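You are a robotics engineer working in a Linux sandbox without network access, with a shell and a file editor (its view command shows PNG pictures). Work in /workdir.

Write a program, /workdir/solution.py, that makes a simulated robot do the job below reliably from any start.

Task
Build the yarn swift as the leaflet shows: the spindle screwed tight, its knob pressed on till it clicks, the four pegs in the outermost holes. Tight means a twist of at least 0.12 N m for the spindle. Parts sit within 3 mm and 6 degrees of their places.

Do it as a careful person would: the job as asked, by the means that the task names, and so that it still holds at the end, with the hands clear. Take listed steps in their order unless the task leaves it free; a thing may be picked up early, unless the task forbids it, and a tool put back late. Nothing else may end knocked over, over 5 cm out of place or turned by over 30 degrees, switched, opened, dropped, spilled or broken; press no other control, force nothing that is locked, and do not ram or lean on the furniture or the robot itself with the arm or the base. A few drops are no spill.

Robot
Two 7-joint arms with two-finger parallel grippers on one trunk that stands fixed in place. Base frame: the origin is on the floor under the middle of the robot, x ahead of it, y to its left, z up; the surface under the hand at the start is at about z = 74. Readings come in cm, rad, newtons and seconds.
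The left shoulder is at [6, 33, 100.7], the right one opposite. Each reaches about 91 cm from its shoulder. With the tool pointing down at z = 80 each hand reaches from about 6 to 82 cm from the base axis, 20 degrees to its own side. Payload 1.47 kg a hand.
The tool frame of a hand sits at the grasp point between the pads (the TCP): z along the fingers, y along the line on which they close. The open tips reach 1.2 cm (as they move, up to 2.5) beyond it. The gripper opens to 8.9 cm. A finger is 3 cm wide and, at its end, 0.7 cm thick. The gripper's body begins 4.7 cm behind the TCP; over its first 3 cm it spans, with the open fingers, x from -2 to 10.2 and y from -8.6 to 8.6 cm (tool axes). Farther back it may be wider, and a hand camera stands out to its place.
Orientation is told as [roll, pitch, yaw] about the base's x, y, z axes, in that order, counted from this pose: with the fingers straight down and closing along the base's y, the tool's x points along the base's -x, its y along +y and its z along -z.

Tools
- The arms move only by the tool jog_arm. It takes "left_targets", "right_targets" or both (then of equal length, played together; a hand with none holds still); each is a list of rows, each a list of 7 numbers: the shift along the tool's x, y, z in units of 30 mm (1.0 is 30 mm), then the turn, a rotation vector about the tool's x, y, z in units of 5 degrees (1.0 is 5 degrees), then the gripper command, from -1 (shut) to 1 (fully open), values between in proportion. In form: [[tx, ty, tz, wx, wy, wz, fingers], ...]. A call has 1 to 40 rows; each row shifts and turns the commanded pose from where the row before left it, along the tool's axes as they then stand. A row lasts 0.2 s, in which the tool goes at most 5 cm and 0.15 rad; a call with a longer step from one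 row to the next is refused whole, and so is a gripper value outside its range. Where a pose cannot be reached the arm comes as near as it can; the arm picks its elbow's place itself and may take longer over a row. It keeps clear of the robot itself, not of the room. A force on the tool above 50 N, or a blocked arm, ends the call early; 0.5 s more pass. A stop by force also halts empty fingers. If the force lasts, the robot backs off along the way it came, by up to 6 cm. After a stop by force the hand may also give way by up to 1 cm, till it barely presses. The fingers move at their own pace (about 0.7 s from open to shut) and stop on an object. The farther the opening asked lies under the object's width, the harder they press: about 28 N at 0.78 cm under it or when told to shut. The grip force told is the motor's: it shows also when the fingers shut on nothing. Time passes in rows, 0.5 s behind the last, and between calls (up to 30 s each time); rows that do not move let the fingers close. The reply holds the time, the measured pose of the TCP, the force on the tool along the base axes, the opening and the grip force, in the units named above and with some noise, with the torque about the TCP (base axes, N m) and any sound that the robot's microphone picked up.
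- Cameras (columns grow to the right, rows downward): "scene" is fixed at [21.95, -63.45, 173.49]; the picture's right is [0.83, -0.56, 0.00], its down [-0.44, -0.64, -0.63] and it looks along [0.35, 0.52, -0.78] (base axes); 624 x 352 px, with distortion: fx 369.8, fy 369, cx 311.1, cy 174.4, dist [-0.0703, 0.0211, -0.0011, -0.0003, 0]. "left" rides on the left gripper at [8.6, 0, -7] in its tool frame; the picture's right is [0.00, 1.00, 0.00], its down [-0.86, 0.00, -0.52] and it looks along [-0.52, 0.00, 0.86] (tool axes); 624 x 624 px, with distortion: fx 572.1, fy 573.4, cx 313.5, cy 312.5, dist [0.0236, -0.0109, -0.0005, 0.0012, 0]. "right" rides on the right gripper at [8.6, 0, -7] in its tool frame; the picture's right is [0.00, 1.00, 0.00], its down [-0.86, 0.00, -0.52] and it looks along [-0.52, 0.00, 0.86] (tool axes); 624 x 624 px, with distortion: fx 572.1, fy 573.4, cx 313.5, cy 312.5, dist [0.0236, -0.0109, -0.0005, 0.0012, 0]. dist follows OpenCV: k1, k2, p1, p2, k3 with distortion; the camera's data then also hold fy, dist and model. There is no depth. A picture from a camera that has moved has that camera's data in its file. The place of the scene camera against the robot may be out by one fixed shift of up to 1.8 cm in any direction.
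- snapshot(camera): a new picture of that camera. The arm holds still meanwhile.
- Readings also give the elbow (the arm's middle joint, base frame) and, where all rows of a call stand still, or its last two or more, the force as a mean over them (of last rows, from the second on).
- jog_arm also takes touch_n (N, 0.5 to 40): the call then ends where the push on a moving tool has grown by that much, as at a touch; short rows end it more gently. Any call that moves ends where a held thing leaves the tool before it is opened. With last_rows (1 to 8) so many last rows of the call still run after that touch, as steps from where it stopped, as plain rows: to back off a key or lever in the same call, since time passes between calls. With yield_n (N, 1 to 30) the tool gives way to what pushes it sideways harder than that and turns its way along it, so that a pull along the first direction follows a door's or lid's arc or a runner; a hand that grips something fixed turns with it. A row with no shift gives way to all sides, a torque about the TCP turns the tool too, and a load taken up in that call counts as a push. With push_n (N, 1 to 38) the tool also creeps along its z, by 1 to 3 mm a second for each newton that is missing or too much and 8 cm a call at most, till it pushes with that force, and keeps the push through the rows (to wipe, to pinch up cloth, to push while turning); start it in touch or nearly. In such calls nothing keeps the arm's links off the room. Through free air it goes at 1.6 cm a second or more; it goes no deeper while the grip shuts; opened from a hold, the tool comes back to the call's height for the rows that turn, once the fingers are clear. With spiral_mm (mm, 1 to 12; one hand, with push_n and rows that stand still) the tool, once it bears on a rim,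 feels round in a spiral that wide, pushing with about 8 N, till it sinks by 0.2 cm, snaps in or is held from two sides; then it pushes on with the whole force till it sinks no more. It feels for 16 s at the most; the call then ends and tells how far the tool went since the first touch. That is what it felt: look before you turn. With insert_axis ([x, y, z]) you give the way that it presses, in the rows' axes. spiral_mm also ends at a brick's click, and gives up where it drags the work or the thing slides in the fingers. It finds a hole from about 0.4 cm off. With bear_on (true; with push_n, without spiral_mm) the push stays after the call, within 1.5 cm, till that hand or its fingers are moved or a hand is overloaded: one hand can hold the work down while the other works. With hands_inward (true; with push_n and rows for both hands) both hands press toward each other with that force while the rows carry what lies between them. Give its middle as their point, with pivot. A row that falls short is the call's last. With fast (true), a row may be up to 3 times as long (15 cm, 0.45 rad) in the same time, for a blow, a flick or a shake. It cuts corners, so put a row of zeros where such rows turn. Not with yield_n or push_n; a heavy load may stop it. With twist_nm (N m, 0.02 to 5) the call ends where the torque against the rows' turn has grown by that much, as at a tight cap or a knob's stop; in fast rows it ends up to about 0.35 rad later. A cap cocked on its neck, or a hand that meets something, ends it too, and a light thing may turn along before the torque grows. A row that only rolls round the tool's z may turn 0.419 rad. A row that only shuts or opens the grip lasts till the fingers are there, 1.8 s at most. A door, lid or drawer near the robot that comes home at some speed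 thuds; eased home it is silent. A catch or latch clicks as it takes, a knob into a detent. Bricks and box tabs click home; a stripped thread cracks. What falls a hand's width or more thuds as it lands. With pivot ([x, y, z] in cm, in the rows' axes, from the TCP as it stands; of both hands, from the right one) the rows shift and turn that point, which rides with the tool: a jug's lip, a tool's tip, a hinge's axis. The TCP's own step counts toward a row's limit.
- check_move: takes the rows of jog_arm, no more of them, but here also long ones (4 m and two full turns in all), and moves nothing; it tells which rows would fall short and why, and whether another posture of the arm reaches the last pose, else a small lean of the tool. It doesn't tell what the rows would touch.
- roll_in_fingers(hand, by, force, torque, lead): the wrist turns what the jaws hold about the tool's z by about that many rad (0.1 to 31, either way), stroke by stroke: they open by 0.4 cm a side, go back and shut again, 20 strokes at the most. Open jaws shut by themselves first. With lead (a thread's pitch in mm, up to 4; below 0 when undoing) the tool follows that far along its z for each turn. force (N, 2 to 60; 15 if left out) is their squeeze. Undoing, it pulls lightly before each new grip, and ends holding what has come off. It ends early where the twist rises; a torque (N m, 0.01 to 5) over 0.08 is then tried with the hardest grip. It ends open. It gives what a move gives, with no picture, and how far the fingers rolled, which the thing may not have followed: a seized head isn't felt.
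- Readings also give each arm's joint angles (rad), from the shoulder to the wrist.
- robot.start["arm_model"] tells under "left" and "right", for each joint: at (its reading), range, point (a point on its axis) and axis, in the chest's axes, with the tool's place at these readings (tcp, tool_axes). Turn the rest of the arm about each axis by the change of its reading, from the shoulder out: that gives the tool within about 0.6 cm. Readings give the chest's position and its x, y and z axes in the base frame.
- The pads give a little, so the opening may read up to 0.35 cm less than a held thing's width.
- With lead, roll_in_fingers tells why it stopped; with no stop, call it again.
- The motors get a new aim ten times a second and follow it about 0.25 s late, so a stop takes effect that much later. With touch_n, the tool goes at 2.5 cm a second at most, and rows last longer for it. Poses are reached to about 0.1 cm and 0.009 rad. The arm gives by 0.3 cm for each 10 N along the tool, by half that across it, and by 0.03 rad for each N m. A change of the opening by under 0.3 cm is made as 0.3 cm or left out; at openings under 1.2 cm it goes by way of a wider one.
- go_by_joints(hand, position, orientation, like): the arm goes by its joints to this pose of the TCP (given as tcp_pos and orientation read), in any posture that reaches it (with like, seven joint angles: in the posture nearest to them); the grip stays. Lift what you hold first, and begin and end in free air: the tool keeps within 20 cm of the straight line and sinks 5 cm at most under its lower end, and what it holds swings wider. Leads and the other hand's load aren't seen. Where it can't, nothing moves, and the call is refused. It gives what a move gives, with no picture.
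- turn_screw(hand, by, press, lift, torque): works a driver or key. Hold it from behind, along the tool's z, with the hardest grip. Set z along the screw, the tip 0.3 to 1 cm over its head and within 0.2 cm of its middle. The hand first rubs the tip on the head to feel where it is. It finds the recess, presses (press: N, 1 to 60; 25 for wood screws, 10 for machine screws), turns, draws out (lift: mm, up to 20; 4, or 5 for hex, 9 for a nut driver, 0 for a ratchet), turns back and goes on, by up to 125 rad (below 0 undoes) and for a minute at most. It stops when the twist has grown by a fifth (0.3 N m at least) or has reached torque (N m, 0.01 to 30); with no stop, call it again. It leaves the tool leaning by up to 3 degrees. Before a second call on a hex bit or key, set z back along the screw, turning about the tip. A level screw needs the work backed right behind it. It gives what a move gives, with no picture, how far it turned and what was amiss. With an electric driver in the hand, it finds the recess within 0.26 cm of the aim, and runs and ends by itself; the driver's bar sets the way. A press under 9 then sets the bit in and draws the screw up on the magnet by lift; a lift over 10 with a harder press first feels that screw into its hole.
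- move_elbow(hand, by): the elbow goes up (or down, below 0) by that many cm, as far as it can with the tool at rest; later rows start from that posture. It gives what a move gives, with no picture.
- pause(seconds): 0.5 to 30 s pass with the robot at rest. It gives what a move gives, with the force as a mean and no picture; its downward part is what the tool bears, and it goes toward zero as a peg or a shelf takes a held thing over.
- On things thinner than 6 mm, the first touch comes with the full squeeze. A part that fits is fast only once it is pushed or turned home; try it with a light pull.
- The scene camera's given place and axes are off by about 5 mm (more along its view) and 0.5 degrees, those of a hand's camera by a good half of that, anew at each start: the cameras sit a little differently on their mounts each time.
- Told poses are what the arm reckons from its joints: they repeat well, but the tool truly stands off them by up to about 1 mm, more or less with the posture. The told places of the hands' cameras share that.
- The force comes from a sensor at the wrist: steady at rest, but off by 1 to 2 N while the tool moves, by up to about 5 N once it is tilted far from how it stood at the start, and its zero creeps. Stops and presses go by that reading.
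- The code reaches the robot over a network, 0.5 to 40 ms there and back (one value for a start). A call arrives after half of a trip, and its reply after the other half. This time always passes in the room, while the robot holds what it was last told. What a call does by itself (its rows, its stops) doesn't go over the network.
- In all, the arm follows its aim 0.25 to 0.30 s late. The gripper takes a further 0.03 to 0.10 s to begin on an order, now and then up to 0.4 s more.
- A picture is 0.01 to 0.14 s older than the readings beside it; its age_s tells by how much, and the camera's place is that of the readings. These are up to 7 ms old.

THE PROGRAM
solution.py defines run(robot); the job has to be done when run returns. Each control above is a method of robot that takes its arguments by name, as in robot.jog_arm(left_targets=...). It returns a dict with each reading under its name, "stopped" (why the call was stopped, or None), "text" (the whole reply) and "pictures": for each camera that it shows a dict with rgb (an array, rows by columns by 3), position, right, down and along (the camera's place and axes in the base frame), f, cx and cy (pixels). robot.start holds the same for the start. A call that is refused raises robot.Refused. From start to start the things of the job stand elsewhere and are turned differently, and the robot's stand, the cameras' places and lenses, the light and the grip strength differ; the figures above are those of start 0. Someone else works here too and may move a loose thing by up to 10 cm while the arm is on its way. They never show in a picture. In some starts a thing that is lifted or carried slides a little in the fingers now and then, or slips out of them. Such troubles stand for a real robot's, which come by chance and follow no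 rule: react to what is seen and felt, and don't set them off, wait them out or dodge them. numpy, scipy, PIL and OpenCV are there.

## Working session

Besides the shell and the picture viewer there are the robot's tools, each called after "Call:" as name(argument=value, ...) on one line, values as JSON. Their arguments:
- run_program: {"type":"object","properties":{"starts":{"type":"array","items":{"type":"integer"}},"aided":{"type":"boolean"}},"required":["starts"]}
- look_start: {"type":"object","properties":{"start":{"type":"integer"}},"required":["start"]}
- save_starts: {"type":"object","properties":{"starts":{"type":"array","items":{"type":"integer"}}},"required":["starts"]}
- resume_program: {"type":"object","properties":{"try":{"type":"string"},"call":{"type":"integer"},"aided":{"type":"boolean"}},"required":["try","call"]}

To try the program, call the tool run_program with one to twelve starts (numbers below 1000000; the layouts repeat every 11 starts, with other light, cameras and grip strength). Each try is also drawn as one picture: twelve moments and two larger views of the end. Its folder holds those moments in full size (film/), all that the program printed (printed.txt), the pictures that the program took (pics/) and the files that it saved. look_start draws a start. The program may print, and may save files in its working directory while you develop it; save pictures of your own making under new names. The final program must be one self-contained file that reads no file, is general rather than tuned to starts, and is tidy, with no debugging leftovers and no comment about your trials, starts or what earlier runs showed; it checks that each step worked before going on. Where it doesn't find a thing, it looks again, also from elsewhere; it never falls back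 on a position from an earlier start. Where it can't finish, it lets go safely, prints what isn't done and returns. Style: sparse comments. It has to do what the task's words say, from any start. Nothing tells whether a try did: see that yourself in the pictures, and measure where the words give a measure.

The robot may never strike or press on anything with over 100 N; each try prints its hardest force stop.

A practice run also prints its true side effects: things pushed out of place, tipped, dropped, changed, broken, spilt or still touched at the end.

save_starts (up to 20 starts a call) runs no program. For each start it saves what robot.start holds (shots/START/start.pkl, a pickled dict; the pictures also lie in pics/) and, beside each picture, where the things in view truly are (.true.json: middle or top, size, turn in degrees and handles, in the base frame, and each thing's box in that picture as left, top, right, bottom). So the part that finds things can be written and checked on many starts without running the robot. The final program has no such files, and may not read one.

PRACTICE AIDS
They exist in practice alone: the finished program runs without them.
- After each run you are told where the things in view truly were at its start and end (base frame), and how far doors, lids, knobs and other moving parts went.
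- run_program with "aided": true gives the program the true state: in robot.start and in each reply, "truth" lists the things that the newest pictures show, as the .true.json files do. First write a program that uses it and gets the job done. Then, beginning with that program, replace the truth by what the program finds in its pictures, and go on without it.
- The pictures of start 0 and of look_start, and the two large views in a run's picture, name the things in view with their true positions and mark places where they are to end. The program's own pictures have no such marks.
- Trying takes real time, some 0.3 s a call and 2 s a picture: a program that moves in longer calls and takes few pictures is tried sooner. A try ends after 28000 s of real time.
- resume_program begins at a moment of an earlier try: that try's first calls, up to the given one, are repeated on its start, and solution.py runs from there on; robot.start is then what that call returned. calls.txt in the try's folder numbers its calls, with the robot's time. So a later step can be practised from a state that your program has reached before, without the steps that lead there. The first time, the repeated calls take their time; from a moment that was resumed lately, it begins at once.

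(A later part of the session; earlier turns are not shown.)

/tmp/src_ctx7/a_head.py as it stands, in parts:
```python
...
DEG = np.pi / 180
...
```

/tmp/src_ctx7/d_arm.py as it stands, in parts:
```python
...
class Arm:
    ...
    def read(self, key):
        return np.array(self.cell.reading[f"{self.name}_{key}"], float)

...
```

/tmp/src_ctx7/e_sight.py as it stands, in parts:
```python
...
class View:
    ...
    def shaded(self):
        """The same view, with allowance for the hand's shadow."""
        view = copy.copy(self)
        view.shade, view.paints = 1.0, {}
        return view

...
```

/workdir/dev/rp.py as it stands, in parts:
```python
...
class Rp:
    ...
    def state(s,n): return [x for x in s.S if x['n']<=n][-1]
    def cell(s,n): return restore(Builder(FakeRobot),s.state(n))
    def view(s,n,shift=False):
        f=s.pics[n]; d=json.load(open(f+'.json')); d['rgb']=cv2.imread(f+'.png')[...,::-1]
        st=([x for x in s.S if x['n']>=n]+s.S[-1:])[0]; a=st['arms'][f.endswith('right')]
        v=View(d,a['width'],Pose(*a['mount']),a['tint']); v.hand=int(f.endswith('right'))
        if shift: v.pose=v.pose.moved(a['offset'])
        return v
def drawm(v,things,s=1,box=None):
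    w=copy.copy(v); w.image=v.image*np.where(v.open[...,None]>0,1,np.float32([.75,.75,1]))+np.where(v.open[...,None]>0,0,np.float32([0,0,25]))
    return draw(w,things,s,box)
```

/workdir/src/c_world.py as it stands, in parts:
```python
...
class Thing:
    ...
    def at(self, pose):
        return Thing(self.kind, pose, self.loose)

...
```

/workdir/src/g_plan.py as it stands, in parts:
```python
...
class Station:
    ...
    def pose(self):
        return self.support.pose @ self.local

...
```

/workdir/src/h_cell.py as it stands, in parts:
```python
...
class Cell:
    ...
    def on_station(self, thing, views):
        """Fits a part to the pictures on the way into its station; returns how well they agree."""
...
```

```bash
cd /workdir && cat dev/rp.py; cat src/e_sight.py
```

```text
import json
exec(open('/workdir/dev/lib.py').read()); exec(open('/workdir/dev/model1.py').read()); exec(open('/workdir/dev/restore.py').read())
class FakeRobot:
    start={'chest position':[0,0,100.71],'chest axes':np.eye(3).tolist(),'arm_model':MODEL}
    for h in('left','right'): start.update({h+'_tcp_pos':[50,0,100],h+'_orientation':[0,0,0],h+'_width':8.9})
class Rp:
    def __init__(s,run):
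        s.dir=glob.glob(f'/workdir/runs/{run:03d}_*')[0] if isinstance(run,int) else run; s.S=pickle.load(open(s.dir+'/states.pkl','rb'))
        F=sorted((int(os.path.basename(f).split('_')[0]),f[:-5]) for f in glob.glob(s.dir+'/pics/*.json') if 'scene' not in f and 'true' not in f)
        F=[f for k,f in F if k]; N=[int(l.split()[0]) for l in open(s.dir+'/calls.txt') if 'snapshot' in l]
        s.pics=dict(zip(N[::-1],F[::-1])); len(N)!=len(F) and print('pics',len(N),len(F))
    def state(s,n): return [x for x in s.S if x['n']<=n][-1]
    def cell(s,n): return restore(Builder(FakeRobot),s.state(n))
    def view(s,n,shift=False):
        f=s.pics[n]; d=json.load(open(f+'.json')); d['rgb']=cv2.imread(f+'.png')[...,::-1]
        st=([x for x in s.S if x['n']>=n]+s.S[-1:])[0]; a=st['arms'][f.endswith('right')]
        v=View(d,a['width'],Pose(*a['mount']),a['tint']); v.hand=int(f.endswith('right'))
        if shift: v.pose=v.pose.moved(a['offset'])
        return v
def drawm(v,things,s=1,box=None):
    w=copy.copy(v); w.image=v.image*np.where(v.open[...,None]>0,1,np.float32([.75,.75,1]))+np.where(v.open[...,None]>0,0,np.float32([0,0,25]))
    return draw(w,things,s,box)


# ---------------------------------------------------------------- pictures

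def sample(image, uv):
    flat = np.asarray(uv, np.float32).reshape(-1, 2)
    grid = np.concatenate([flat, np.zeros((1024 - len(flat) % 1024, 2), np.float32)]).reshape(-1, 1024, 2)
    values = cv2.remap(image, grid, None, cv2.INTER_LINEAR, borderMode=cv2.BORDER_REPLICATE)
    return values.reshape(-1, *image.shape[2:])[:len(flat)].reshape(*uv.shape[:-1], *image.shape[2:])


def disc(radius):
    return cv2.getStructuringElement(cv2.MORPH_ELLIPSE, (2 * radius + 1,) * 2)


def likeness(colours, paint, shade=0.0):
    """How well white-balanced colours go with paints (by index), from 0 to 1; shade allows them to be darker."""
    red, green, blue = np.moveaxis(np.log(colours + 6), -1, 0)
    traits = np.stack([red - green, blue - green, np.maximum(np.maximum(red, green), blue) - np.log(106)], -1)
    low, high = np.moveaxis(np.float32(list(COLOURS.values()))[paint], -2, 0)
    off = np.maximum(np.maximum(low - np.float32([0, 0, shade]) - traits, traits - high), 0) / np.float32([0.06, 0.06, 0.15])
    return np.exp(-0.5 * np.sum(off ** 2, -1))


class View:
    """A hand camera's picture, freed of distortion and colour cast."""

    def __init__(self, picture, width, mount, tint):
        axes = np.array([picture[key] for key in ("right", "down", "along")]).T
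        self.tool = Pose(picture["position"], turn(turn_of(axes))) @ CAMERA.inv()
        self.focal = np.array([picture["f"], picture.get("fy", picture["f"])])
        self.centre = np.array([picture["cx"], picture["cy"]])
        self.size, self.width = np.array(picture["rgb"].shape[1::-1]), width
        lens = np.r_[np.c_[np.diag(self.focal), self.centre], [Z]]
        maps = cv2.initUndistortRectifyMap(lens, np.array(picture.get("dist", np.zeros(5))), None, lens,
                                           self.size.tolist(), cv2.CV_32FC1)
        image = cv2.remap(np.float32(picture["rgb"]), *maps, cv2.INTER_LINEAR, borderMode=cv2.BORDER_REPLICATE)
        self.image = cv2.GaussianBlur(image, (0, 0), 0.8) / np.float32(tint)
        self.pose, self.paints, self.shade = self.tool @ mount, {}, 0.0
        self.open = np.zeros(self.size[::-1], np.uint8)
        self.open[7:-7, 7:-7] = 1
        balls = hand_balls(round(self.width, 1))
        centres, radii = self.tool(balls[balls[:, 2] > -5, :3]), balls[balls[:, 2] > -5, 3]
        for uv, radius in zip(self.pixels(centres), radii * self.focal[0] / self.pose.local(centres)[:, 2]):
            cv2.circle(self.open, np.round(uv).astype(int), int(1.1 * radius), 0, -1)
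        self.open = cv2.morphologyEx(self.open, cv2.MORPH_OPEN, disc(12))

    def pixels(self, points):
        local = self.pose.local(points)
        return local[..., :2] / np.maximum(local[..., 2:], 0.5) * self.focal + self.centre

    def rays(self, uv):
        return np.c_[(uv - self.centre) / self.focal, np.ones(len(uv))] @ self.pose.R.T

    def on_level(self, uv, height):
        rays = self.rays(uv)
        return self.pose.p + rays * ((height - self.pose.p[2]) / np.minimum(rays[:, 2], -0.05))[:, None]

    def paint(self, index):
        if index not in self.paints:
            like = likeness(self.image[::2, ::2], index, self.shade)
            self.paints[index] = cv2.resize(np.uint8(255 * like), self.size.tolist())
        return self.paints[index]

    def shaded(self):
        """The same view, with allowance for the hand's shadow."""
        view = copy.copy(self)
        view.shade, view.paints = 1.0, {}
        return view

    def commands(self, points):
        """Whether points are near enough and seen steeply enough to be clear of glare."""
        return (angle(self.pose.p - points, Z) < 62 * DEG) & (norm(self.pose.p - points) < 65)

    def cells(self, uv):
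        """Index arrays (row, column) for pixel places."""
        return tuple(np.moveaxis(np.clip(uv + 0.5, 0, self.size - 1).astype(int), -1, 0)[::-1])

    def silhouettes(self, things):
        mask = np.zeros_like(self.open)
        for thing in things:
            uv = self.pixels(thing.pose(thing.shape.points))
            cv2.fillConvexPoly(mask, cv2.convexHull(np.round(uv).astype(np.int32)), 1)
        return mask

    def around(self, point, radius):
        """The same view with only the surroundings of a point left open."""
        view, window = copy.copy(self), np.zeros_like(self.open)
        centre = np.round(np.clip(self.pixels(point), -2000, 2000)).astype(int)
        view.open = self.open * cv2.circle(window, centre, int(radius * self.focal[0] / norm(point - self.pose.p)), 1, -1)
        return view

    def baring(self, held):
        """The same view, open where a held part is in front of the fingers."""
        view, points = copy.copy(self), held.pose(held.shape.points)
        front, window = points[self.tool.local(points)[:, 0] > 1.8], np.zeros_like(self.open)
        if len(front) > 2:
            cv2.fillConvexPoly(window[7:-7, 7:-7], cv2.convexHull(np.round(self.pixels(front) - 7).astype(np.int32)), 1)
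        view.open = self.open | cv2.dilate(window, disc(5))
        return view

    def spread_edges(self):
        """For eight directions, how near a clear edge of that direction is (0 to 255)."""
        gx, gy = (cv2.Sobel(self.image, cv2.CV_32F, *order, scale=1 / 8) for order in ((1, 0), (0, 1)))
        a, b = np.sum(gx * gx - gy * gy, -1), np.sum(2 * gx * gy, -1)
        strength, direction = np.clip((np.hypot(a, b) ** 0.5 - 4) / 6, 0, 1) * self.open, np.arctan2(b, a) / 2
        layers = [np.uint8(255 * strength * (np.abs(wrap(direction - i * np.pi / 8, np.pi)) < 0.33)) for i in range(8)]
        return np.array([cv2.blur(cv2.dilate(layer, disc(3)), (5, 5)) for layer in layers])

    def outline(self, thing, others=(), hand=True):
        """The thing's edge samples that show: index, silhouette flag, pixel place and outward normal."""
        shape, pose, eye = thing.shape, thing.pose, self.pose.p
        index, rim = shape.contour(pose.local(eye))
        points = pose(shape.points[index])
        uv = self.pixels(points)
        shown = self.open[self.cells(uv)] > 0 if hand else ((uv > 8) & (uv < self.size - 9)).all(1)
        shown &= (points[:, 2] > TABLE - 0.8) | (thing.kind != "board")
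        shown[shown] = self.unhidden(points[shown], thing, others)
        index, rim, points, uv = index[shown], rim[shown], points[shown], uv[shown]
        normal = unit(self.pixels(points + 0.02 * shape.tangents[index] @ pose.R.T) - uv)[:, ::-1] * [1, -1]
        outward = self.pixels(points + 0.02 * (shape.one[index] + shape.other[index]) @ pose.R.T) - uv
        return index, rim, uv, normal * np.where(np.sum(normal * outward, 1) < 0, -1, 1)[:, None]

    def faces(self, thing, others=()):
        """The index of the thing's skin samples that show."""
        points = thing.pose(thing.shape.skin)
        facing = np.sum(unit(self.pose.p - points) * (thing.shape.skin_normals @ thing.pose.R.T), 1) > 0.45
        index = np.flatnonzero(facing & (self.open[self.cells(self.pixels(points))] > 0))
        return index[self.unhidden(points[index], thing, others)]

    def unhidden(self, points, thing, others):
        shown, eye = np.ones(len(points), bool), self.pose.p
        for other in [] if others is None else [thing] + [other for other in others if other is not thing]:
            a, b = other.middle - eye, thing.middle - eye
            if shown.any() and angle(a, b) < 1.3 * (other.shape.radius / norm(a) + thing.shape.radius / norm(b)):
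                shown[shown] = ~other.shape.hides(other.pose.local(points[shown]), other.pose.local(eye),
                                                  -0.04 if other is thing else 0.0)
        return shown

    def nearest_edges(self, uv, normal, reach, paint=None):
        """Along each normal, the offset of the likeliest edge within reach, and how clear that edge is."""
        steps = np.arange(-reach - 3, reach + 4)
        places = uv[:, None] + normal[:, None] * steps[:, None]
        colours = sum(sample(self.image, places + side * normal[:, None, ::-1] * [1, -1]) for side in (-1.5, 0, 1.5)) / 3
        slope = norm(colours[:, 2:] - colours[:, :-2])[:, 1:-1] / 2
        before, here, after, offsets = slope[:, :-2], slope[:, 1:-1], slope[:, 2:], steps[3:-3]
        clear = np.where((here >= before) & (here > after), np.maximum(here - 2.5, 0) / (here + 5), 0)
        if paint is not None:
            own = likeness(colours, paint[:, None], self.shade)
            clear = clear * np.where(paint[:, None] < 0, 1, (0.2 + 0.8 * own[:, :-6]) * (1 - 0.4 * own[:, 6:]))
        best = np.arange(len(uv)), np.argmax(clear * np.exp(-(offsets / reach) ** 2), 1)
        bend = np.minimum(before[best] - 2 * here[best] + after[best], -1e-6)
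        return offsets[best[1]] + np.clip(0.5 * (before[best] - after[best]) / bend, -0.5, 0.5), clear[best]


def align(pairs, slack, frame, reaches, others=(), hand=True):
    """Moves the things of (thing, view) pairs as one body onto the pictures' edges.

    slack: how far the body may be off along and about the axes of frame. Returns the motion.
    """
    things, moved = list({id(thing): thing for thing, _ in pairs}.values()), Pose()
    for reach in reaches:
        matches = []
        for thing, view in pairs:
            index, rim, uv, normal = view.outline(thing, others, hand)
            if len(index) > 2:
                offset, clear = view.nearest_edges(uv, normal, reach, np.where(rim, thing.shape.paint[index], -1))
                matches.append((thing, view, index, uv + normal * offset[:, None], normal, clear * (0.4 + 0.6 * rim)))
        for _ in range(3):
            off = frame.inv() @ moved @ frame
            stiffness = np.diag(np.array(slack, float) ** -2)
            pull = -stiffness @ np.r_[off.p, turn_of(off.R)]
            for thing, view, index, goal, normal, weight in matches:
                points = thing.pose(thing.shape.points[index])
                miss, local = np.sum(normal * (goal - view.pixels(points)), 1), view.pose.local(points)
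                slope = np.c_[normal, -np.sum(normal * local[:, :2], 1) / local[:, 2]] * view.focal[0] / local[:, 2:]
                slope = slope @ view.pose.R.T @ frame.R
                J = np.c_[slope, np.cross(frame.local(points) - off.p, slope)]
                weight = weight / (1 + (3 * miss / reach) ** 2) ** 2 / reach ** 2
                stiffness, pull = stiffness + J.T @ (J * weight[:, None]), pull + J.T @ (weight * miss)
            step = np.linalg.solve(stiffness, pull)
            change = frame @ Pose(off.p + step[:3], turn(step[3:]) @ off.R) @ frame.inv() @ moved.inv()
            moved = change @ moved
            for thing in things:
                thing.pose = change @ thing.pose
    return moved


def fit(things, views, slack, reaches=(10, 6, 4, 3), others=(), frame=None):
    frame = frame or Pose(things[0].middle)
    return align(list(itertools.product(things, views)), slack, frame, reaches, others)


class FingerEdges:
    """The straight edges of both fingertips that the hand's camera sees, at one opening."""

    def __init__(self, width):
        y, z = width / 2 - 0.0015 * (width - 4), finger_reach(width)
        ends = np.array([[(-1.452, 0, -0.7), (-1.452, 0, -1.9)], [(-1.1, 0, -0.22), (1.0, 0, -0.22)],
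                         [(1.521, 0.35, -0.256), (1.521, 0.585, -0.256)], [(1.601, 0.685, -0.6), (1.601, 0.685, -1.5)]])
        ends = np.concatenate([(ends + [0, y, z]) * [1, side, 1] for side in (-1, 1)])
        self.points = np.concatenate([np.linspace(*pair, 12) for pair in ends])
        self.tangents = self.one = self.other = np.repeat(unit(ends[:, 1] - ends[:, 0]), 12, 0)
        self.paint, self.middle, self.radius = np.full(len(self.points), -1), np.zeros(3), 0.0

    def contour(self, eye):
        return np.arange(len(self.points)), np.ones(len(self.points), bool)


def camera_mount(views):
    """Where the camera sits on the hand, from pictures of the fingers at several openings."""
    pairs = [(Thing(None, CAMERA.inv(), shape=FingerEdges(view.width)), view) for view in views]
    shifts = np.array(list(itertools.product(np.arange(-0.7, 0.71, 0.05), repeat=2))) @ np.eye(3)[:2]
    shifts = np.concatenate([shifts + depth * Z for depth in np.arange(-1.2, 1.21, 0.15)])
    hits = 0
    for fingers, view in pairs:
        view.pose, view.open = Pose(), np.ones_like(view.open)
        index, _, _, normal = view.outline(fingers, hand=False)
        uv = view.pixels(fingers.pose(fingers.shape.points[index]) + shifts[:, None])
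        hits = hits + view.spread_edges[(directions(normal), *view.cells(uv))].sum(1)
    for fingers, _ in pairs:
        fingers.pose = fingers.pose.moved(shifts[np.argmax(hits)])
    align(pairs, [1, 1, 1, 0.02, 0.02, 0.02], Pose(), (8, 5, 3, 3, 2), hand=False)
    return pairs[0][0].pose.inv()


def directions(normal):
    return np.round(np.arctan2(normal[:, 1], normal[:, 0]) / (np.pi / 8)).astype(int) % 8
```

```bash
cd /workdir && cat src/f_find.py; sed -n 120,210p src/b_shapes.py
```

```text
# ---------------------------------------------------------------- finding things

FREE = [1.5, 1.5, 1.5, 0.4, 0.4, 0.4]
LEVEL = [1.5, 1.5, 0.01, 0.001, 0.001, 0.2]
RESTING = [1.0, 1.0, 0.04, 0.008, 0.008, 0.2]
RESTS = {"peg": (0, 92), "spindle": (0, 103), "crank pin": (0, 97), "crank grip": (0, 90), "knob": (0, 55, 80, 105, 130, 155, 180),
         "washer": (0, 30, 90), "hub disc": (0, 30, 90)}


def spaced(count, most):
    return np.linspace(0, count - 1, min(count, most)).astype(int)


def evidence(thing, shifts, view, others=()):
    """For the thing moved by each shift: edge hits, edge samples, paint hits and paint samples in the view."""
    sums, shape = np.zeros((4, len(shifts))), thing.shape
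    index, rim, _, normal = view.outline(thing, others, hand=False)
    some = spaced(len(index), 70)
    cells = view.cells(view.pixels(thing.pose(shape.points[index[some]]) + shifts[:, None]))
    weight = view.open[cells] * (0.4 + 0.6 * rim[some]) * len(index) / max(len(some), 1)
    sums[:2] = np.sum(weight * view.spread_edges[(directions(normal[some]), *cells)], 1) / 255, weight.sum(1)
    index = view.faces(thing, others)
    for paint in np.unique(shape.skin_paint[index]):
        own = index[shape.skin_paint[index] == paint]
        cells = view.cells(view.pixels(thing.pose(shape.skin[own[spaced(len(own), 20)]]) + shifts[:, None]))
        sums[2:] += np.mean(view.open[cells] * view.paint(paint)[cells], 1) / 255 * len(own), \
            np.mean(view.open[cells], 1) * len(own)
    return sums


def merit(sums):
    return sums[0] / (sums[1] + 12) * (0.1 + 0.9 * sums[2] / (sums[3] + 2))


def best_shift(thing, shifts, views, others=()):
    scores = merit(sum(evidence(thing, shifts, view, others) for view in views))
    return scores.max(), thing.pose.moved(shifts[np.argmax(scores)])


def close_evidence(thing, views, others=()):
    sums = np.zeros(4)
    for view in views:
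        index, rim, uv, normal = view.outline(thing, others)
        if len(index) > 2:
            offset, clear = view.nearest_edges(uv, normal, 4)
            weight, pixel = 0.25 + 0.75 * rim, view.focal[0] / norm(thing.middle - view.pose.p)
            sums[:2] += weight @ (np.minimum(clear / 0.35, 1) / (1 + (offset / (1 + 0.03 * pixel)) ** 4)), weight.sum()
        index = view.faces(thing, others)
        colours = sample(view.image, view.pixels(thing.pose(thing.shape.skin[index])))
        sums[2:] += likeness(colours, thing.shape.skin_paint[index], view.shade).sum(), len(index)
    return sums


def agreement(thing, views, others=()):
    """How well the pictures bear the thing out where it is held to be (0 to 1)."""
    return merit(close_evidence(thing, views, others))


def rest_turns(kind):
    shape = SHAPES[kind]
    for tilt in np.array(RESTS.get(kind, [0])) * DEG:
        span = (2 * np.pi * np.sin(tilt) if shape.round else np.pi / 1.5) * shape.radius
        count = int(span / 0.7) + 1
        for yaw in np.arange(count) * (2 * np.pi if shape.round else np.pi) / count:
            yield turn(Z * yaw) @ turn(Y * tilt)


def ground(points, board):
    """The height of the board or of the table under points."""
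    return np.where((np.abs(board.pose.local(points)[..., :2]) < board.shape.high[:2]).all(-1), BOARD_TOP, TABLE)


def seeds(view, paint, known, spacing):
    """A grid of pixels close to unexplained patches of a paint."""
    pixel = view.focal[0] / norm(view.on_level(view.centre[None], BOARD_TOP)[0] - view.pose.p)
    taken = view.silhouettes([thing for thing in known if paint in thing.shape.skin_paint and thing.kind != "leaflet"])
    free = 1 - cv2.dilate(taken, disc(4))
    patches = cv2.morphologyEx(np.uint8(view.paint(paint) > 110) * view.open * free, cv2.MORPH_OPEN, disc(2))
    if PAINTS[paint] in ("wood", "dark", "white"):
        borders = [cv2.morphologyEx(view.silhouettes([thing]), cv2.MORPH_GRADIENT, disc(13)) if thing.kind == "board"
                   else cv2.dilate(view.silhouettes([thing]), disc(9)) for thing in known if not thing.loose]
        patches = patches * (view.spread_edges.max(0) > 200) * (sum(borders) == 0)
    close = (cv2.distanceTransform(np.uint8(patches == 0), cv2.DIST_L2, 3) < 1.2 * pixel) & (free > 0)
    step = int(pixel * spacing)
    uv = np.argwhere(close[::step, ::step])[:, ::-1] * step
    places = view.on_level(uv, TABLE)
    return uv[on_table(places, 1.5) & view.commands(places)]


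def on_table(points, margin=0.0):
    return (np.abs(points[..., :2] - TABLE_MIDDLE) < TABLE_HALF - margin).all(-1)


def guesses(kind, view, known):
    """Poses (score, pose) that one picture suggests for a thing that is not among the known ones."""
    shape, board = SHAPES[kind], next(thing for thing in known if thing.kind == "board")
    paint = PAINTS.index("pink") if kind == "peg" else np.bincount(shape.skin_paint).argmax()
    anchor = shape.skin[shape.skin_paint == paint].mean(0) * Z
    uv = seeds(view, paint, known, 0.3 if shape.round else 0.6)
    tiles, found = uv // (156 if shape.round else 312) @ [1, 100], []
    for R in rest_turns(kind) if len(uv) else []:
        height = (R @ anchor)[2] - (shape.points @ R[2]).min()
        places = view.on_level(uv, ground(view.on_level(uv, BOARD_TOP + height), board) + height)
        for tile in np.unique(tiles):
            some = places[tiles == tile]
            found.append(best_shift(Thing(kind, Pose(some.mean(0) - R @ anchor, R)), some - some.mean(0), [view], None))
    return found


def laid(thing, supports):
    """The pose in which the thing comes to rest on the supports if it sinks and tips from where it is."""
    pose, shape = thing.pose, thing.shape
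    samples = np.concatenate([shape.points[spaced(len(shape.points), 900)], shape.skin])
    supports = [other for other in supports if other is not thing and
                other.shape.distance(other.pose.local(thing.middle)) < shape.radius + 1]
    for tip in (0.0,) if thing.kind == "knob" else (0.15, 0.15, 0.08, 0.03):
        points, centre = pose(samples), pose(shape.balls[:, :3].mean(0))
        points = points[points[:, 2] < points[:, 2].min() + 3.2]
        floor = np.full(len(points), TABLE)
        for other in supports:
            probe = points + 0.7 * Z
            for _ in range(8):
                gap = other.shape.distance(other.pose.local(probe))
                probe = probe - gap[:, None] * Z
            floor = np.where((np.abs(gap) < 0.03) & (probe[:, 2] < points[:, 2] + 0.7), np.maximum(floor, probe[:, 2]), floor)
        rise, a, b = linprog([1, 0, 0], -np.c_[np.ones(len(points)), (points - centre)[:, :2]], points[:, 2] - floor,
                             bounds=[(None, None), (-tip, tip), (-tip, tip)]).x
        pose = pose.turned(turn([b, -a, 0]), centre).moved(rise * Z)
    return pose


def knob_misfit(knob, axes, view, known):
    """For each axis: how badly the knob's green silhouette and dark bore go with it, and where its centre then shows."""
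    centre, spokes = knob.pose(KNOB_CENTRE), np.array([heading(a) for a in np.arange(40) * np.pi / 20])
    frame, spots = Pose(centre, swing(Z, centre - view.pose.p)), grid(X, Y, 2.25, 0.03)
    red, green, blue = np.log(sample(view.image, view.pixels(frame(spots))) + 6).T
    mask = cv2.morphologyEx(np.uint8(green > np.maximum(red + 0.18, blue)).reshape(151, 151), cv2.MORPH_OPEN, disc(4))
    rim = frame(1.6 * spokes)
    shown = (view.open[view.cells(view.pixels(rim))] > 0) & view.unhidden(rim, knob, known)
    if mask.mean() < 0.12 or shown.sum() < 24:
        return None
    extent = (spots[mask.ravel() > 0] @ spokes[shown].T).max(0)
    expected = 1.4 * np.cos(np.maximum(50 * DEG - angle(-axes[:, None], spokes[shown] @ frame.R.T), 0))
    slack = np.c_[spokes[shown, :2], np.ones(shown.sum())]
    shifts, errors = np.linalg.lstsq(slack, (extent - expected).T, rcond=None)[:2]
    centres = frame(shifts.T * [1, 1, 0])
    rings = np.array([0.3 * spokes[::5], 0.75 * spokes[::5]]) @ frame.R.T
    rings = rings - frame.axis * (rings @ axes.T / np.maximum(axes @ frame.axis, 0.2)).transpose(2, 0, 1)[..., None]
    bore, face = np.sort(np.log(sample(view.image, view.pixels((centres - 0.9 * axes)[:, None, None] + rings))[..., 1] + 6)).swapaxes(0, 1)
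    contrast = np.clip(face[:, 2] - bore[:, -3] - 0.1, -0.2, 0.3) * np.clip(4 * axes @ frame.axis - 1, 0, 1)
    return np.sqrt(errors / shown.sum()) - 0.2 * contrast, centres


def knob_facing(knob, views, known):
    """The knob's pose; each picture is judged by itself, as the signs are smaller than the errors between them."""
    turns = [np.eye(3)] + [turn(Z * yaw) @ turn(Y * tilt * DEG) for tilt in range(55, 180, 4) for yaw in np.arange(0, 6.28, 0.1)]
    judged = [(view, *misfit) for view in views for misfit in [knob_misfit(knob, np.array(turns)[:, :, 2], view, known)] if misfit]
    if not judged:
        return knob.pose
    best = np.argmin(np.mean([misfit for _, misfit, _ in judged], 0) + 0.004 * np.sign(np.arange(len(turns))))
    pose = Pose(knob.pose(KNOB_CENTRE) - turns[best] @ KNOB_CENTRE, turns[best])
    for _ in range(2):
        pose = laid(knob.at(pose.moved(0.4 * Z)), known)
        seen = [view.on_level(view.pixels(centres[best:best + 1]), pose(KNOB_CENTRE)[2])[0] for view, _, centres in judged]
        pose = pose.moved(np.mean(seen, 0) - pose(KNOB_CENTRE))
    return pose


def crank_side(arm, views):
    """The white arm's pose with the red ring on the proper side."""
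    ring = np.array([[CRANK_HOLE, 0, 1.8] + 0.9 * heading(a) for a in range(6)])
    red = [sum(likeness(sample(view.image, view.pixels(arm.pose(ring * [side, 1, 1]))), PAINTS.index("red")).sum()
               for view in views) for side in (1, -1)]
    return arm.pose @ level([0, 0, 0], np.pi * (red[1] > red[0] + 1))


def settled(thing, views, known):
    """Fits a roughly placed thing to the pictures, resting on what is under it; returns how well they agree."""
    known = [other for other in known if other is not thing]
    fit([thing], views, FREE, (12, 8, 5, 3), known)
    trials = [(agreement(thing, views, known), 0.0, thing.pose)]
    if trials[0][0] < 0.2:
        return trials[0][0]
    rests, starts = [], [thing.pose]
    if thing.kind == "knob":
        starts = [Pose(thing.pose(KNOB_CENTRE) - 0.5 * KNOB_CENTRE), knob_facing(thing, views, known)]
    for start, supports in itertools.product(starts, (known, [other for other in known if other.kind == "board"])):
        pose = laid(thing.at(start), supports)
        if not any(norm(pose.p - rest.p) < 0.1 and angle(pose.axis, rest.axis) < 0.02 for rest in rests):
            rests.append(pose)
            trial = thing.at(pose)
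            fit([trial], views, RESTING, (8, 5, 3), known)
            trials.append((agreement(trial, views, known), 0.15, trial.pose))
    quality, _, thing.pose = max(trials, key=lambda trial: trial[0] + trial[1] - 0.2 * len(overlap(thing.at(trial[2]), known)))
    if thing.kind == "white arm":
        thing.pose = crank_side(thing, views)
    return quality


def shifted(knob, views, known):
    """Fits the knob's place alone; returns how well the pictures agree, unless it has rolled."""
    motion = fit([knob], views, [0.5, 0.5, 0.1, 1e-4, 1e-4, 1e-4], (12, 8, 5, 3), known)
    return agreement(knob, views, known) * (norm(motion.p) < 0.7)


def find(kind, views, known, count, least, refuted=()):
    """Up to count things of a kind that the pictures show, with at least that agreement, besides the known ones."""
    leads = [(score, Thing(kind, pose), view) for view in views for score, pose in guesses(kind, view, known)]
    leads.sort(key=lambda lead: -lead[0])
    tried, found = [], []
    for score, thing, view in leads:
        sure = [other for quality, other in found if quality > SURE]
        if score < 0.15 + 0.3 * (len(sure) >= count) or len(tried) >= 7 + 3 * count:
            break
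        if any(alike(thing, other) for other in tried) or count > 1 and overlap(thing, sure):
            continue
        tried.append(thing.at(thing.pose))
        seeing = [other for other in views if len(other.outline(thing, None)[0]) > 8]
        ray = unit(thing.middle - view.pose.p)
        thing.pose = best_shift(thing, np.arange(-7.2, 1.1, 0.4)[:, None] * ray, seeing, known)[1]
        quality = settled(thing, seeing, known)
        if thing.pose(thing.shape.points)[:, 2].min() > TABLE - 0.6 and not overlap(thing, known, 0.45):
            found.append((quality, thing))
    chosen = []
    for quality, thing in sorted(found, key=lambda pair: -pair[0]):
        doubt = any(other.kind == kind and alike(thing, other) for other in refuted)
        if quality > (SURE if doubt else least) and len(chosen) < count and not overlap(thing, chosen):
            chosen.append(thing)
    return chosen


def alike(a, b):
    """Whether two guesses are much the same."""
    column = 2 if a.shape.round else 0
    sense = a.pose.R[:, column] @ b.pose.R[:, column]
    same_way = a.kind == "knob" or (sense if a.shape.round else abs(sense)) > 0.93
    return same_way and norm(a.middle - b.middle) < 0.4 * a.shape.radius + 0.3


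def overlap(thing, others, depth=0.3):
    """Those of the others into which the thing reaches."""
    points = thing.pose(np.concatenate([thing.shape.skin, thing.shape.balls[:, :3]]))
    return [other for other in others if other is not thing and other.shape.distance(other.pose.local(points)).min() < -depth]


def find_board(views):
    """The board with its racks, and the leaflet behind it."""
    grey = np.concatenate([view.on_level(np.argwhere((view.paint(PAINTS.index("grey")) * view.open)[::8, ::8] > 200)[:, ::-1] * 8,
                                         BOARD_TOP) for view in views])
    plan = np.zeros((2 * np.array(TABLE_HALF[::-1])).astype(int), np.uint8)
    cells = np.round(grey[:, :2] - TABLE_MIDDLE + TABLE_HALF).astype(int)
    plan[tuple(cells[((cells >= 0) & (cells < plan.shape[::-1])).all(1)].T[::-1])] = 1
    plan = cv2.morphologyEx(cv2.morphologyEx(plan, cv2.MORPH_CLOSE, disc(1)), cv2.MORPH_OPEN, disc(2))
    cover = cv2.blur(np.float32(plan), (34, 82), borderType=cv2.BORDER_CONSTANT)
    if cover.max() < 0.4:
        raise Trouble("the work board is not in sight")
    rough = np.r_[np.array(cv2.minMaxLoc(cover)[3]) + TABLE_MIDDLE - TABLE_HALF, TABLE]
    grid = np.array([(x, y, 0) for x in np.arange(-4, 4.1, 0.4) for y in np.arange(-5, 5.1, 0.4)])
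    trials = [best_shift(Thing("board", level(rough, yaw * DEG)), grid, views) for yaw in range(-6, 7)]
    board = Thing("board", max(trials, key=lambda trial: trial[0])[1], loose=False)
    things = [board] + [Thing(kind, board.pose @ level([x, y, 0.9], yaw * DEG), loose=False) for kind, x, y, yaw in FIXTURES]
    fit(things, views, LEVEL, (12, 8, 5, 4), things)
    grid = np.array([(x, y, 0) for x in np.arange(-2, 5, 0.5) for y in np.arange(-14, 14.1, 0.5)])
    leaflet = Thing("leaflet", board.pose @ Pose([18, 0, 0]), loose=False)
    leaflet.pose = best_shift(leaflet, grid, views)[1]
    fit([leaflet], views, LEVEL, (10, 5))
    return things + [leaflet]


def register(views, things):
    """Evens out the small errors of the views' poses, so that all of them agree on the given things."""
    for view in views:
        copies = [thing.at(thing.pose) for thing in things]
        frame = Pose(view.on_level(view.centre[None], BOARD_TOP)[0])
        view.pose = fit(copies, [view], [0.2, 0.2, 0.05, 0.003, 0.003, 0.004], (8, 5, 3), copies, frame).inv() @ view.pose


def white_balance(views):
    """The camera's tint, taking the commonest dull colour in the pictures for the grey board."""
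    colours = []
    for view in views:
        uv = np.argwhere(view.open[::6, ::6])[:, ::-1] * 6
        places = view.on_level(uv, BOARD_TOP)
        colours.append(sample(view.image, uv[on_table(places)]))
    colours = np.concatenate(colours) + 1
    chroma = np.log(colours[:, ::2] / colours[:, 1:2])
    middle = np.array([-0.03, 0.06])
    for width in (0.25, 0.15, 0.08, 0.05):
        near = norm(chroma - middle) < width
        middle = np.median(chroma[near], 0)
    return np.median(colours[near], 0) / 100
            flat = np.atleast_2d(flat)[:, None]
            return np.stack(np.broadcast_arrays(flat[..., 0], np.atleast_1d(y), flat[..., 1]), -1)

        count = int(np.ceil(width / spacing))
        across = (np.arange(count) + 0.5) * width / count - self.half
        for i, (corner, run, normal) in enumerate(zip(self.outline, self.runs, self.normals)):
            if self.convex[i]:
                self.add_edges(lift(corner, across), Y, lift(self.normals[i - 1]), lift(normal), paint)
            self.add_skin(lift(self.along(i, 2 * spacing), across[::2]), lift(normal), paint)
            for side in (-1, 1):
                self.add_edges(lift(self.along(i, spacing), side * self.half), lift(unit(run)), lift(normal),
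                               side * Y, paint)
                self.add_skin(lift(self.along(i, 2 * spacing) - 0.1 * normal, side * self.half), side * Y, paint)
        out = np.array([heading(a) for a in np.arange(24) * np.pi / 12])
        for x, radius, bottom, top in bores:
            for z, normal in ((bottom, -Z), (top, Z)):
                self.add_edges([x, 0, z] + radius * out, np.cross(Z, out), -out, normal, paint)
        self.finish([self.outline])

    def distance(self, points):
        flat, side = self.flat_distance(points[..., 0], points[..., 2]), np.abs(points[..., 1]) - self.half
        distance = np.hypot(np.maximum(flat, 0), np.maximum(side, 0)) + np.minimum(np.maximum(flat, side), 0)
        for x, radius, _, _ in self.bores:
            distance = np.maximum(distance, radius - np.hypot(points[..., 0] - x, points[..., 1]))
        return distance


def block(length, width, height, paint, bores=(), spacing=0.3):
    outline = [(-length / 2, 0), (length / 2, 0), (length / 2, height), (-length / 2, height)]
    return Prism(outline, width, paint, bores, spacing)


def lap_bar(length, width, height, paint, notch_up, bore, holes=()):
    a, n, h = length / 2, width / 2 + 0.03, height
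    outline = [(-a, 0), (a, 0), (a, h), (n + 0.1, h), (n, h - 0.1), (n, h / 2), (-n, h / 2), (-n, h - 0.1),
               (-n - 0.1, h), (-a, h)]
    if not notch_up:
        outline = [(-x, h - z) for x, z in outline]
    bores = [(0, bore, 0, h / 2) if notch_up else (0, bore, h / 2, h)] + [(x, 0.54, 0, h) for x in holes]
    return Prism(outline, width, paint, bores)


def ring(outer, inner, height, paint):
    return Lathe([(inner, 0), (outer, 0), (outer, height), (inner, height)], paint)


def dome(radius, centre, start, count):
    return [(radius * np.sin(a), centre + radius * np.cos(a)) for a in np.linspace(start, 0, count)]


# The least and the most of log(red / green), log(blue / green) and log brightness against the grey board.
COLOURS = {
    "wood": [(0.15, -0.47, 0.0), (0.29, -0.24, 1.4)],
    "dark": [(0.22, -0.42, -0.9), (0.46, -0.14, 0.5)],
    "blue": [(-0.75, 0.06, -0.9), (-0.3, 0.26, 1.4)],
    "white": [(-0.04, -0.13, 0.45), (0.09, 0.03, 1.4)],
    "yellow": [(0.05, -1.3, 0.0), (0.25, -0.68, 1.4)],
    "green": [(-0.8, -0.65, -0.8), (-0.38, -0.35, 0.9)],
    "pink": [(0.36, 0.05, 0.0), (0.68, 0.22, 1.4)],
    "red": [(0.65, -0.3, -0.6), (1.4, 0.0, 1.2)],
    "grey": [(-0.05, -0.06, -0.6), (0.05, 0.06, 0.35)],
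    "steel": [(-0.06, -0.12, -0.8), (0.1, 0.06, 1.2)],
}
PAINTS = list(COLOURS)
PEG_HOLE, CRANK_HOLE, KNOB_CENTRE = 15.5, 6.0, 0.9 * Z
ARM_HOLES = [side * (PEG_HOLE - 3 * i) for side in (-1, 1) for i in range(3)]
SHAPES = {
    "foot": lap_bar(23, 3.6, 2.4, "dark", True, 0.4),
    "cross foot": lap_bar(23, 3.6, 2.4, "wood", False, 0.45),
    "blue arm": lap_bar(34, 3, 1.8, "blue", True, 0.73, ARM_HOLES),
    "white arm": lap_bar(34, 3, 1.8, "white", False, 0.73, ARM_HOLES + [CRANK_HOLE]),
    "washer": ring(2.07, 0.73, 0.8, "white"),
    "hub disc": ring(1.7, 0.73, 0.8, "yellow"),
    "spindle": Lathe([(0, 0), (0.27, 0), (0.37, 0.12), (0.37, 2.0), (1.5, 2.0), (1.5, 3.13), (1.43, 3.2), (0.7, 3.2),
                      (0.7, 6.55), (0.58, 6.7), (0.45, 6.7), (0.45, 7.6), (0.35, 7.7), (0, 7.7)],
                     ["steel"] * 3 + ["wood"] * 11),
    "knob": Lathe([(0, 1.2), (0.48, 1.2), (0.48, 0)] + dome(1.4, 0.9, 2.27, 10), "green"),
    "peg": Lathe([(0, 0), (0.38, 0), (0.5, 0.15), (0.5, 1.5), (1.2, 1.5), (1.2, 1.9), (0.65, 2.45)]
                 + dome(1.0, 8.6, 2.43, 9), ["wood"] * 7 + ["pink"] * 9),
    "crank pin": Lathe([(0, 0), (0.38, 0), (0.5, 0.15), (0.5, 1.5), (0.9, 1.5), (0.9, 2.1), (0.4, 2.1), (0.4, 6.05),
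                        (0.3, 6.2), (0, 6.2)], "wood"),
    "crank grip": Lathe([(0.46, 0), (0.8, 0), (1.05, 0.8), (1.05, 2.8), (0.8, 3.6), (0.46, 3.6)], "red"),
    "board": Prism([(-17, -1), (17, -1), (17, 0.9), (-17, 0.9)], 82, "grey", spacing=1.0),
    "long rack": block(22.5, 3.55, 2, "dark", [(x, 0.54, 0, 2) for x in (-9.45, -3.15, 3.15, 9.45)]),
    "short rack": block(10.9, 3.55, 2, "dark", [(3.75, 0.54, 0, 2), (-3.75, 0.45, 0, 2)]),
    "rail": block(4.8, 1, 0.6, "dark"),
    "dowel": Lathe([(0, 0), (0.35, 0), (0.35, 1.1), (0, 1.1)], "dark"),
    "leaflet": Prism([(0, 0), (19.3, 0), (14, 26.5), (13.5, 26.5)], 42, "white", spacing=1.0),
}
FIXTURES = [("long rack", 10.5, -27.45, 90), ("short rack", 10, 23.75, 90), ("dowel", 10, 35.4, 0)]
FIXTURES += [("rail", -1.5, y, 0) for y in (-17.2, -19.8, -26.4, -28.6)]
```

```bash
cd /workdir && cat > /tmp/a.py <<'E'
exec(open('/workdir/dev/rp.py').read())
R=Rp('runs/029_start42')
print(sorted(R.pics)[20:50])
for n in (180,189,200,272):
    c=R.cell(n); print(R.state(n)['n'],c.foot.pose.p,c.foot.pose.yaw/DEG,[ (t.kind,t.pose.p) for t in c.base[1:]], c.parts[1].pose.p, c.parts[1].pose.yaw/DEG, c.parts[1].entry)
c=R.cell(189); v=R.view(189,True); blue=c.parts[1]
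T=c.base+[blue]
cv2.imwrite('/tmp/a.png',np.hstack([drawm(v,T),drawm(v,c.base+[blue.at(blue.station.pose)])]))
print(c.on_station(blue,[v.shaded()]), blue.station.pose.p, blue.station.pose.yaw/DEG)
E
OMP_NUM_THREADS=1 python3 /tmp/a.py; grep -n "def draw" -A12 dev/lib.py | head -40
```

```text
[50, 52, 59, 61, 63, 70, 72, 80, 83, 85, 146, 148, 150, 152, 158, 160, 167, 170, 172, 178, 180, 189, 191, 194, 196, 199, 201, 203, 205, 207]
180 [65.06 -2.85 74.9 ] -88.62488530930383 [('cross foot', array([65.06, -2.85, 74.9 ])), ('spindle', array([65.06, -2.85, 75.3 ])), ('washer', array([65.04, -2.84, 78.5 ]))] [64.94 -2.94 83.99] 136.503325201623 0.0
189 [64.72 -2.45 74.9 ] -88.2824444309989 [('cross foot', array([64.72, -2.45, 74.9 ])), ('spindle', array([64.71, -2.45, 75.3 ])), ('washer', array([64.69, -2.45, 78.5 ]))] [64.66 -2.32 79.01] 131.29288374352603 3.7
189 [64.72 -2.45 74.9 ] -88.2824444309989 [('cross foot', array([64.72, -2.45, 74.9 ])), ('spindle', array([64.71, -2.45, 75.3 ])), ('washer', array([64.69, -2.45, 78.5 ]))] [64.66 -2.32 79.01] 131.29288374352603 3.7
189 [64.72 -2.45 74.9 ] -88.2824444309989 [('cross foot', array([64.72, -2.45, 74.9 ])), ('spindle', array([64.71, -2.45, 75.3 ])), ('washer', array([64.69, -2.45, 78.5 ]))] [64.66 -2.32 79.01] 131.29288374352603 3.7
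0.1511766173353141 [64.69 -2.44 79.27] -43.2827159437097
14:def draw(view,things,s=1,box=None):
15-    im=np.ascontiguousarray(np.clip(view.image[...,::-1],0,255).astype(np.uint8)); x0=y0=0
16-    if box is not None: x0,y0,w,h=box; im=im[y0:y0+h,x0:x0+w]
17-    im=cv2.resize(im,None,fx=s,fy=s,interpolation=cv2.INTER_CUBIC)
18-    for t in things:
19-        i,sil,uv,n=view.outline(t,things)
20-        for u,k in zip(uv,sil): cv2.circle(im,tuple(np.round(((u-[x0,y0]+.5)*s-.5)*16).astype(int)),12,(0,255,0) if k else (0,0,255),-1,cv2.LINE_AA,4)
21-    return im
22-def tile(ims,cols):
23-    ims=list(ims)+[ims[0]*0]*(-len(ims)%cols)
24-    return np.vstack([np.hstack(ims[i:i+cols]) for i in range(0,len(ims),cols)])
```

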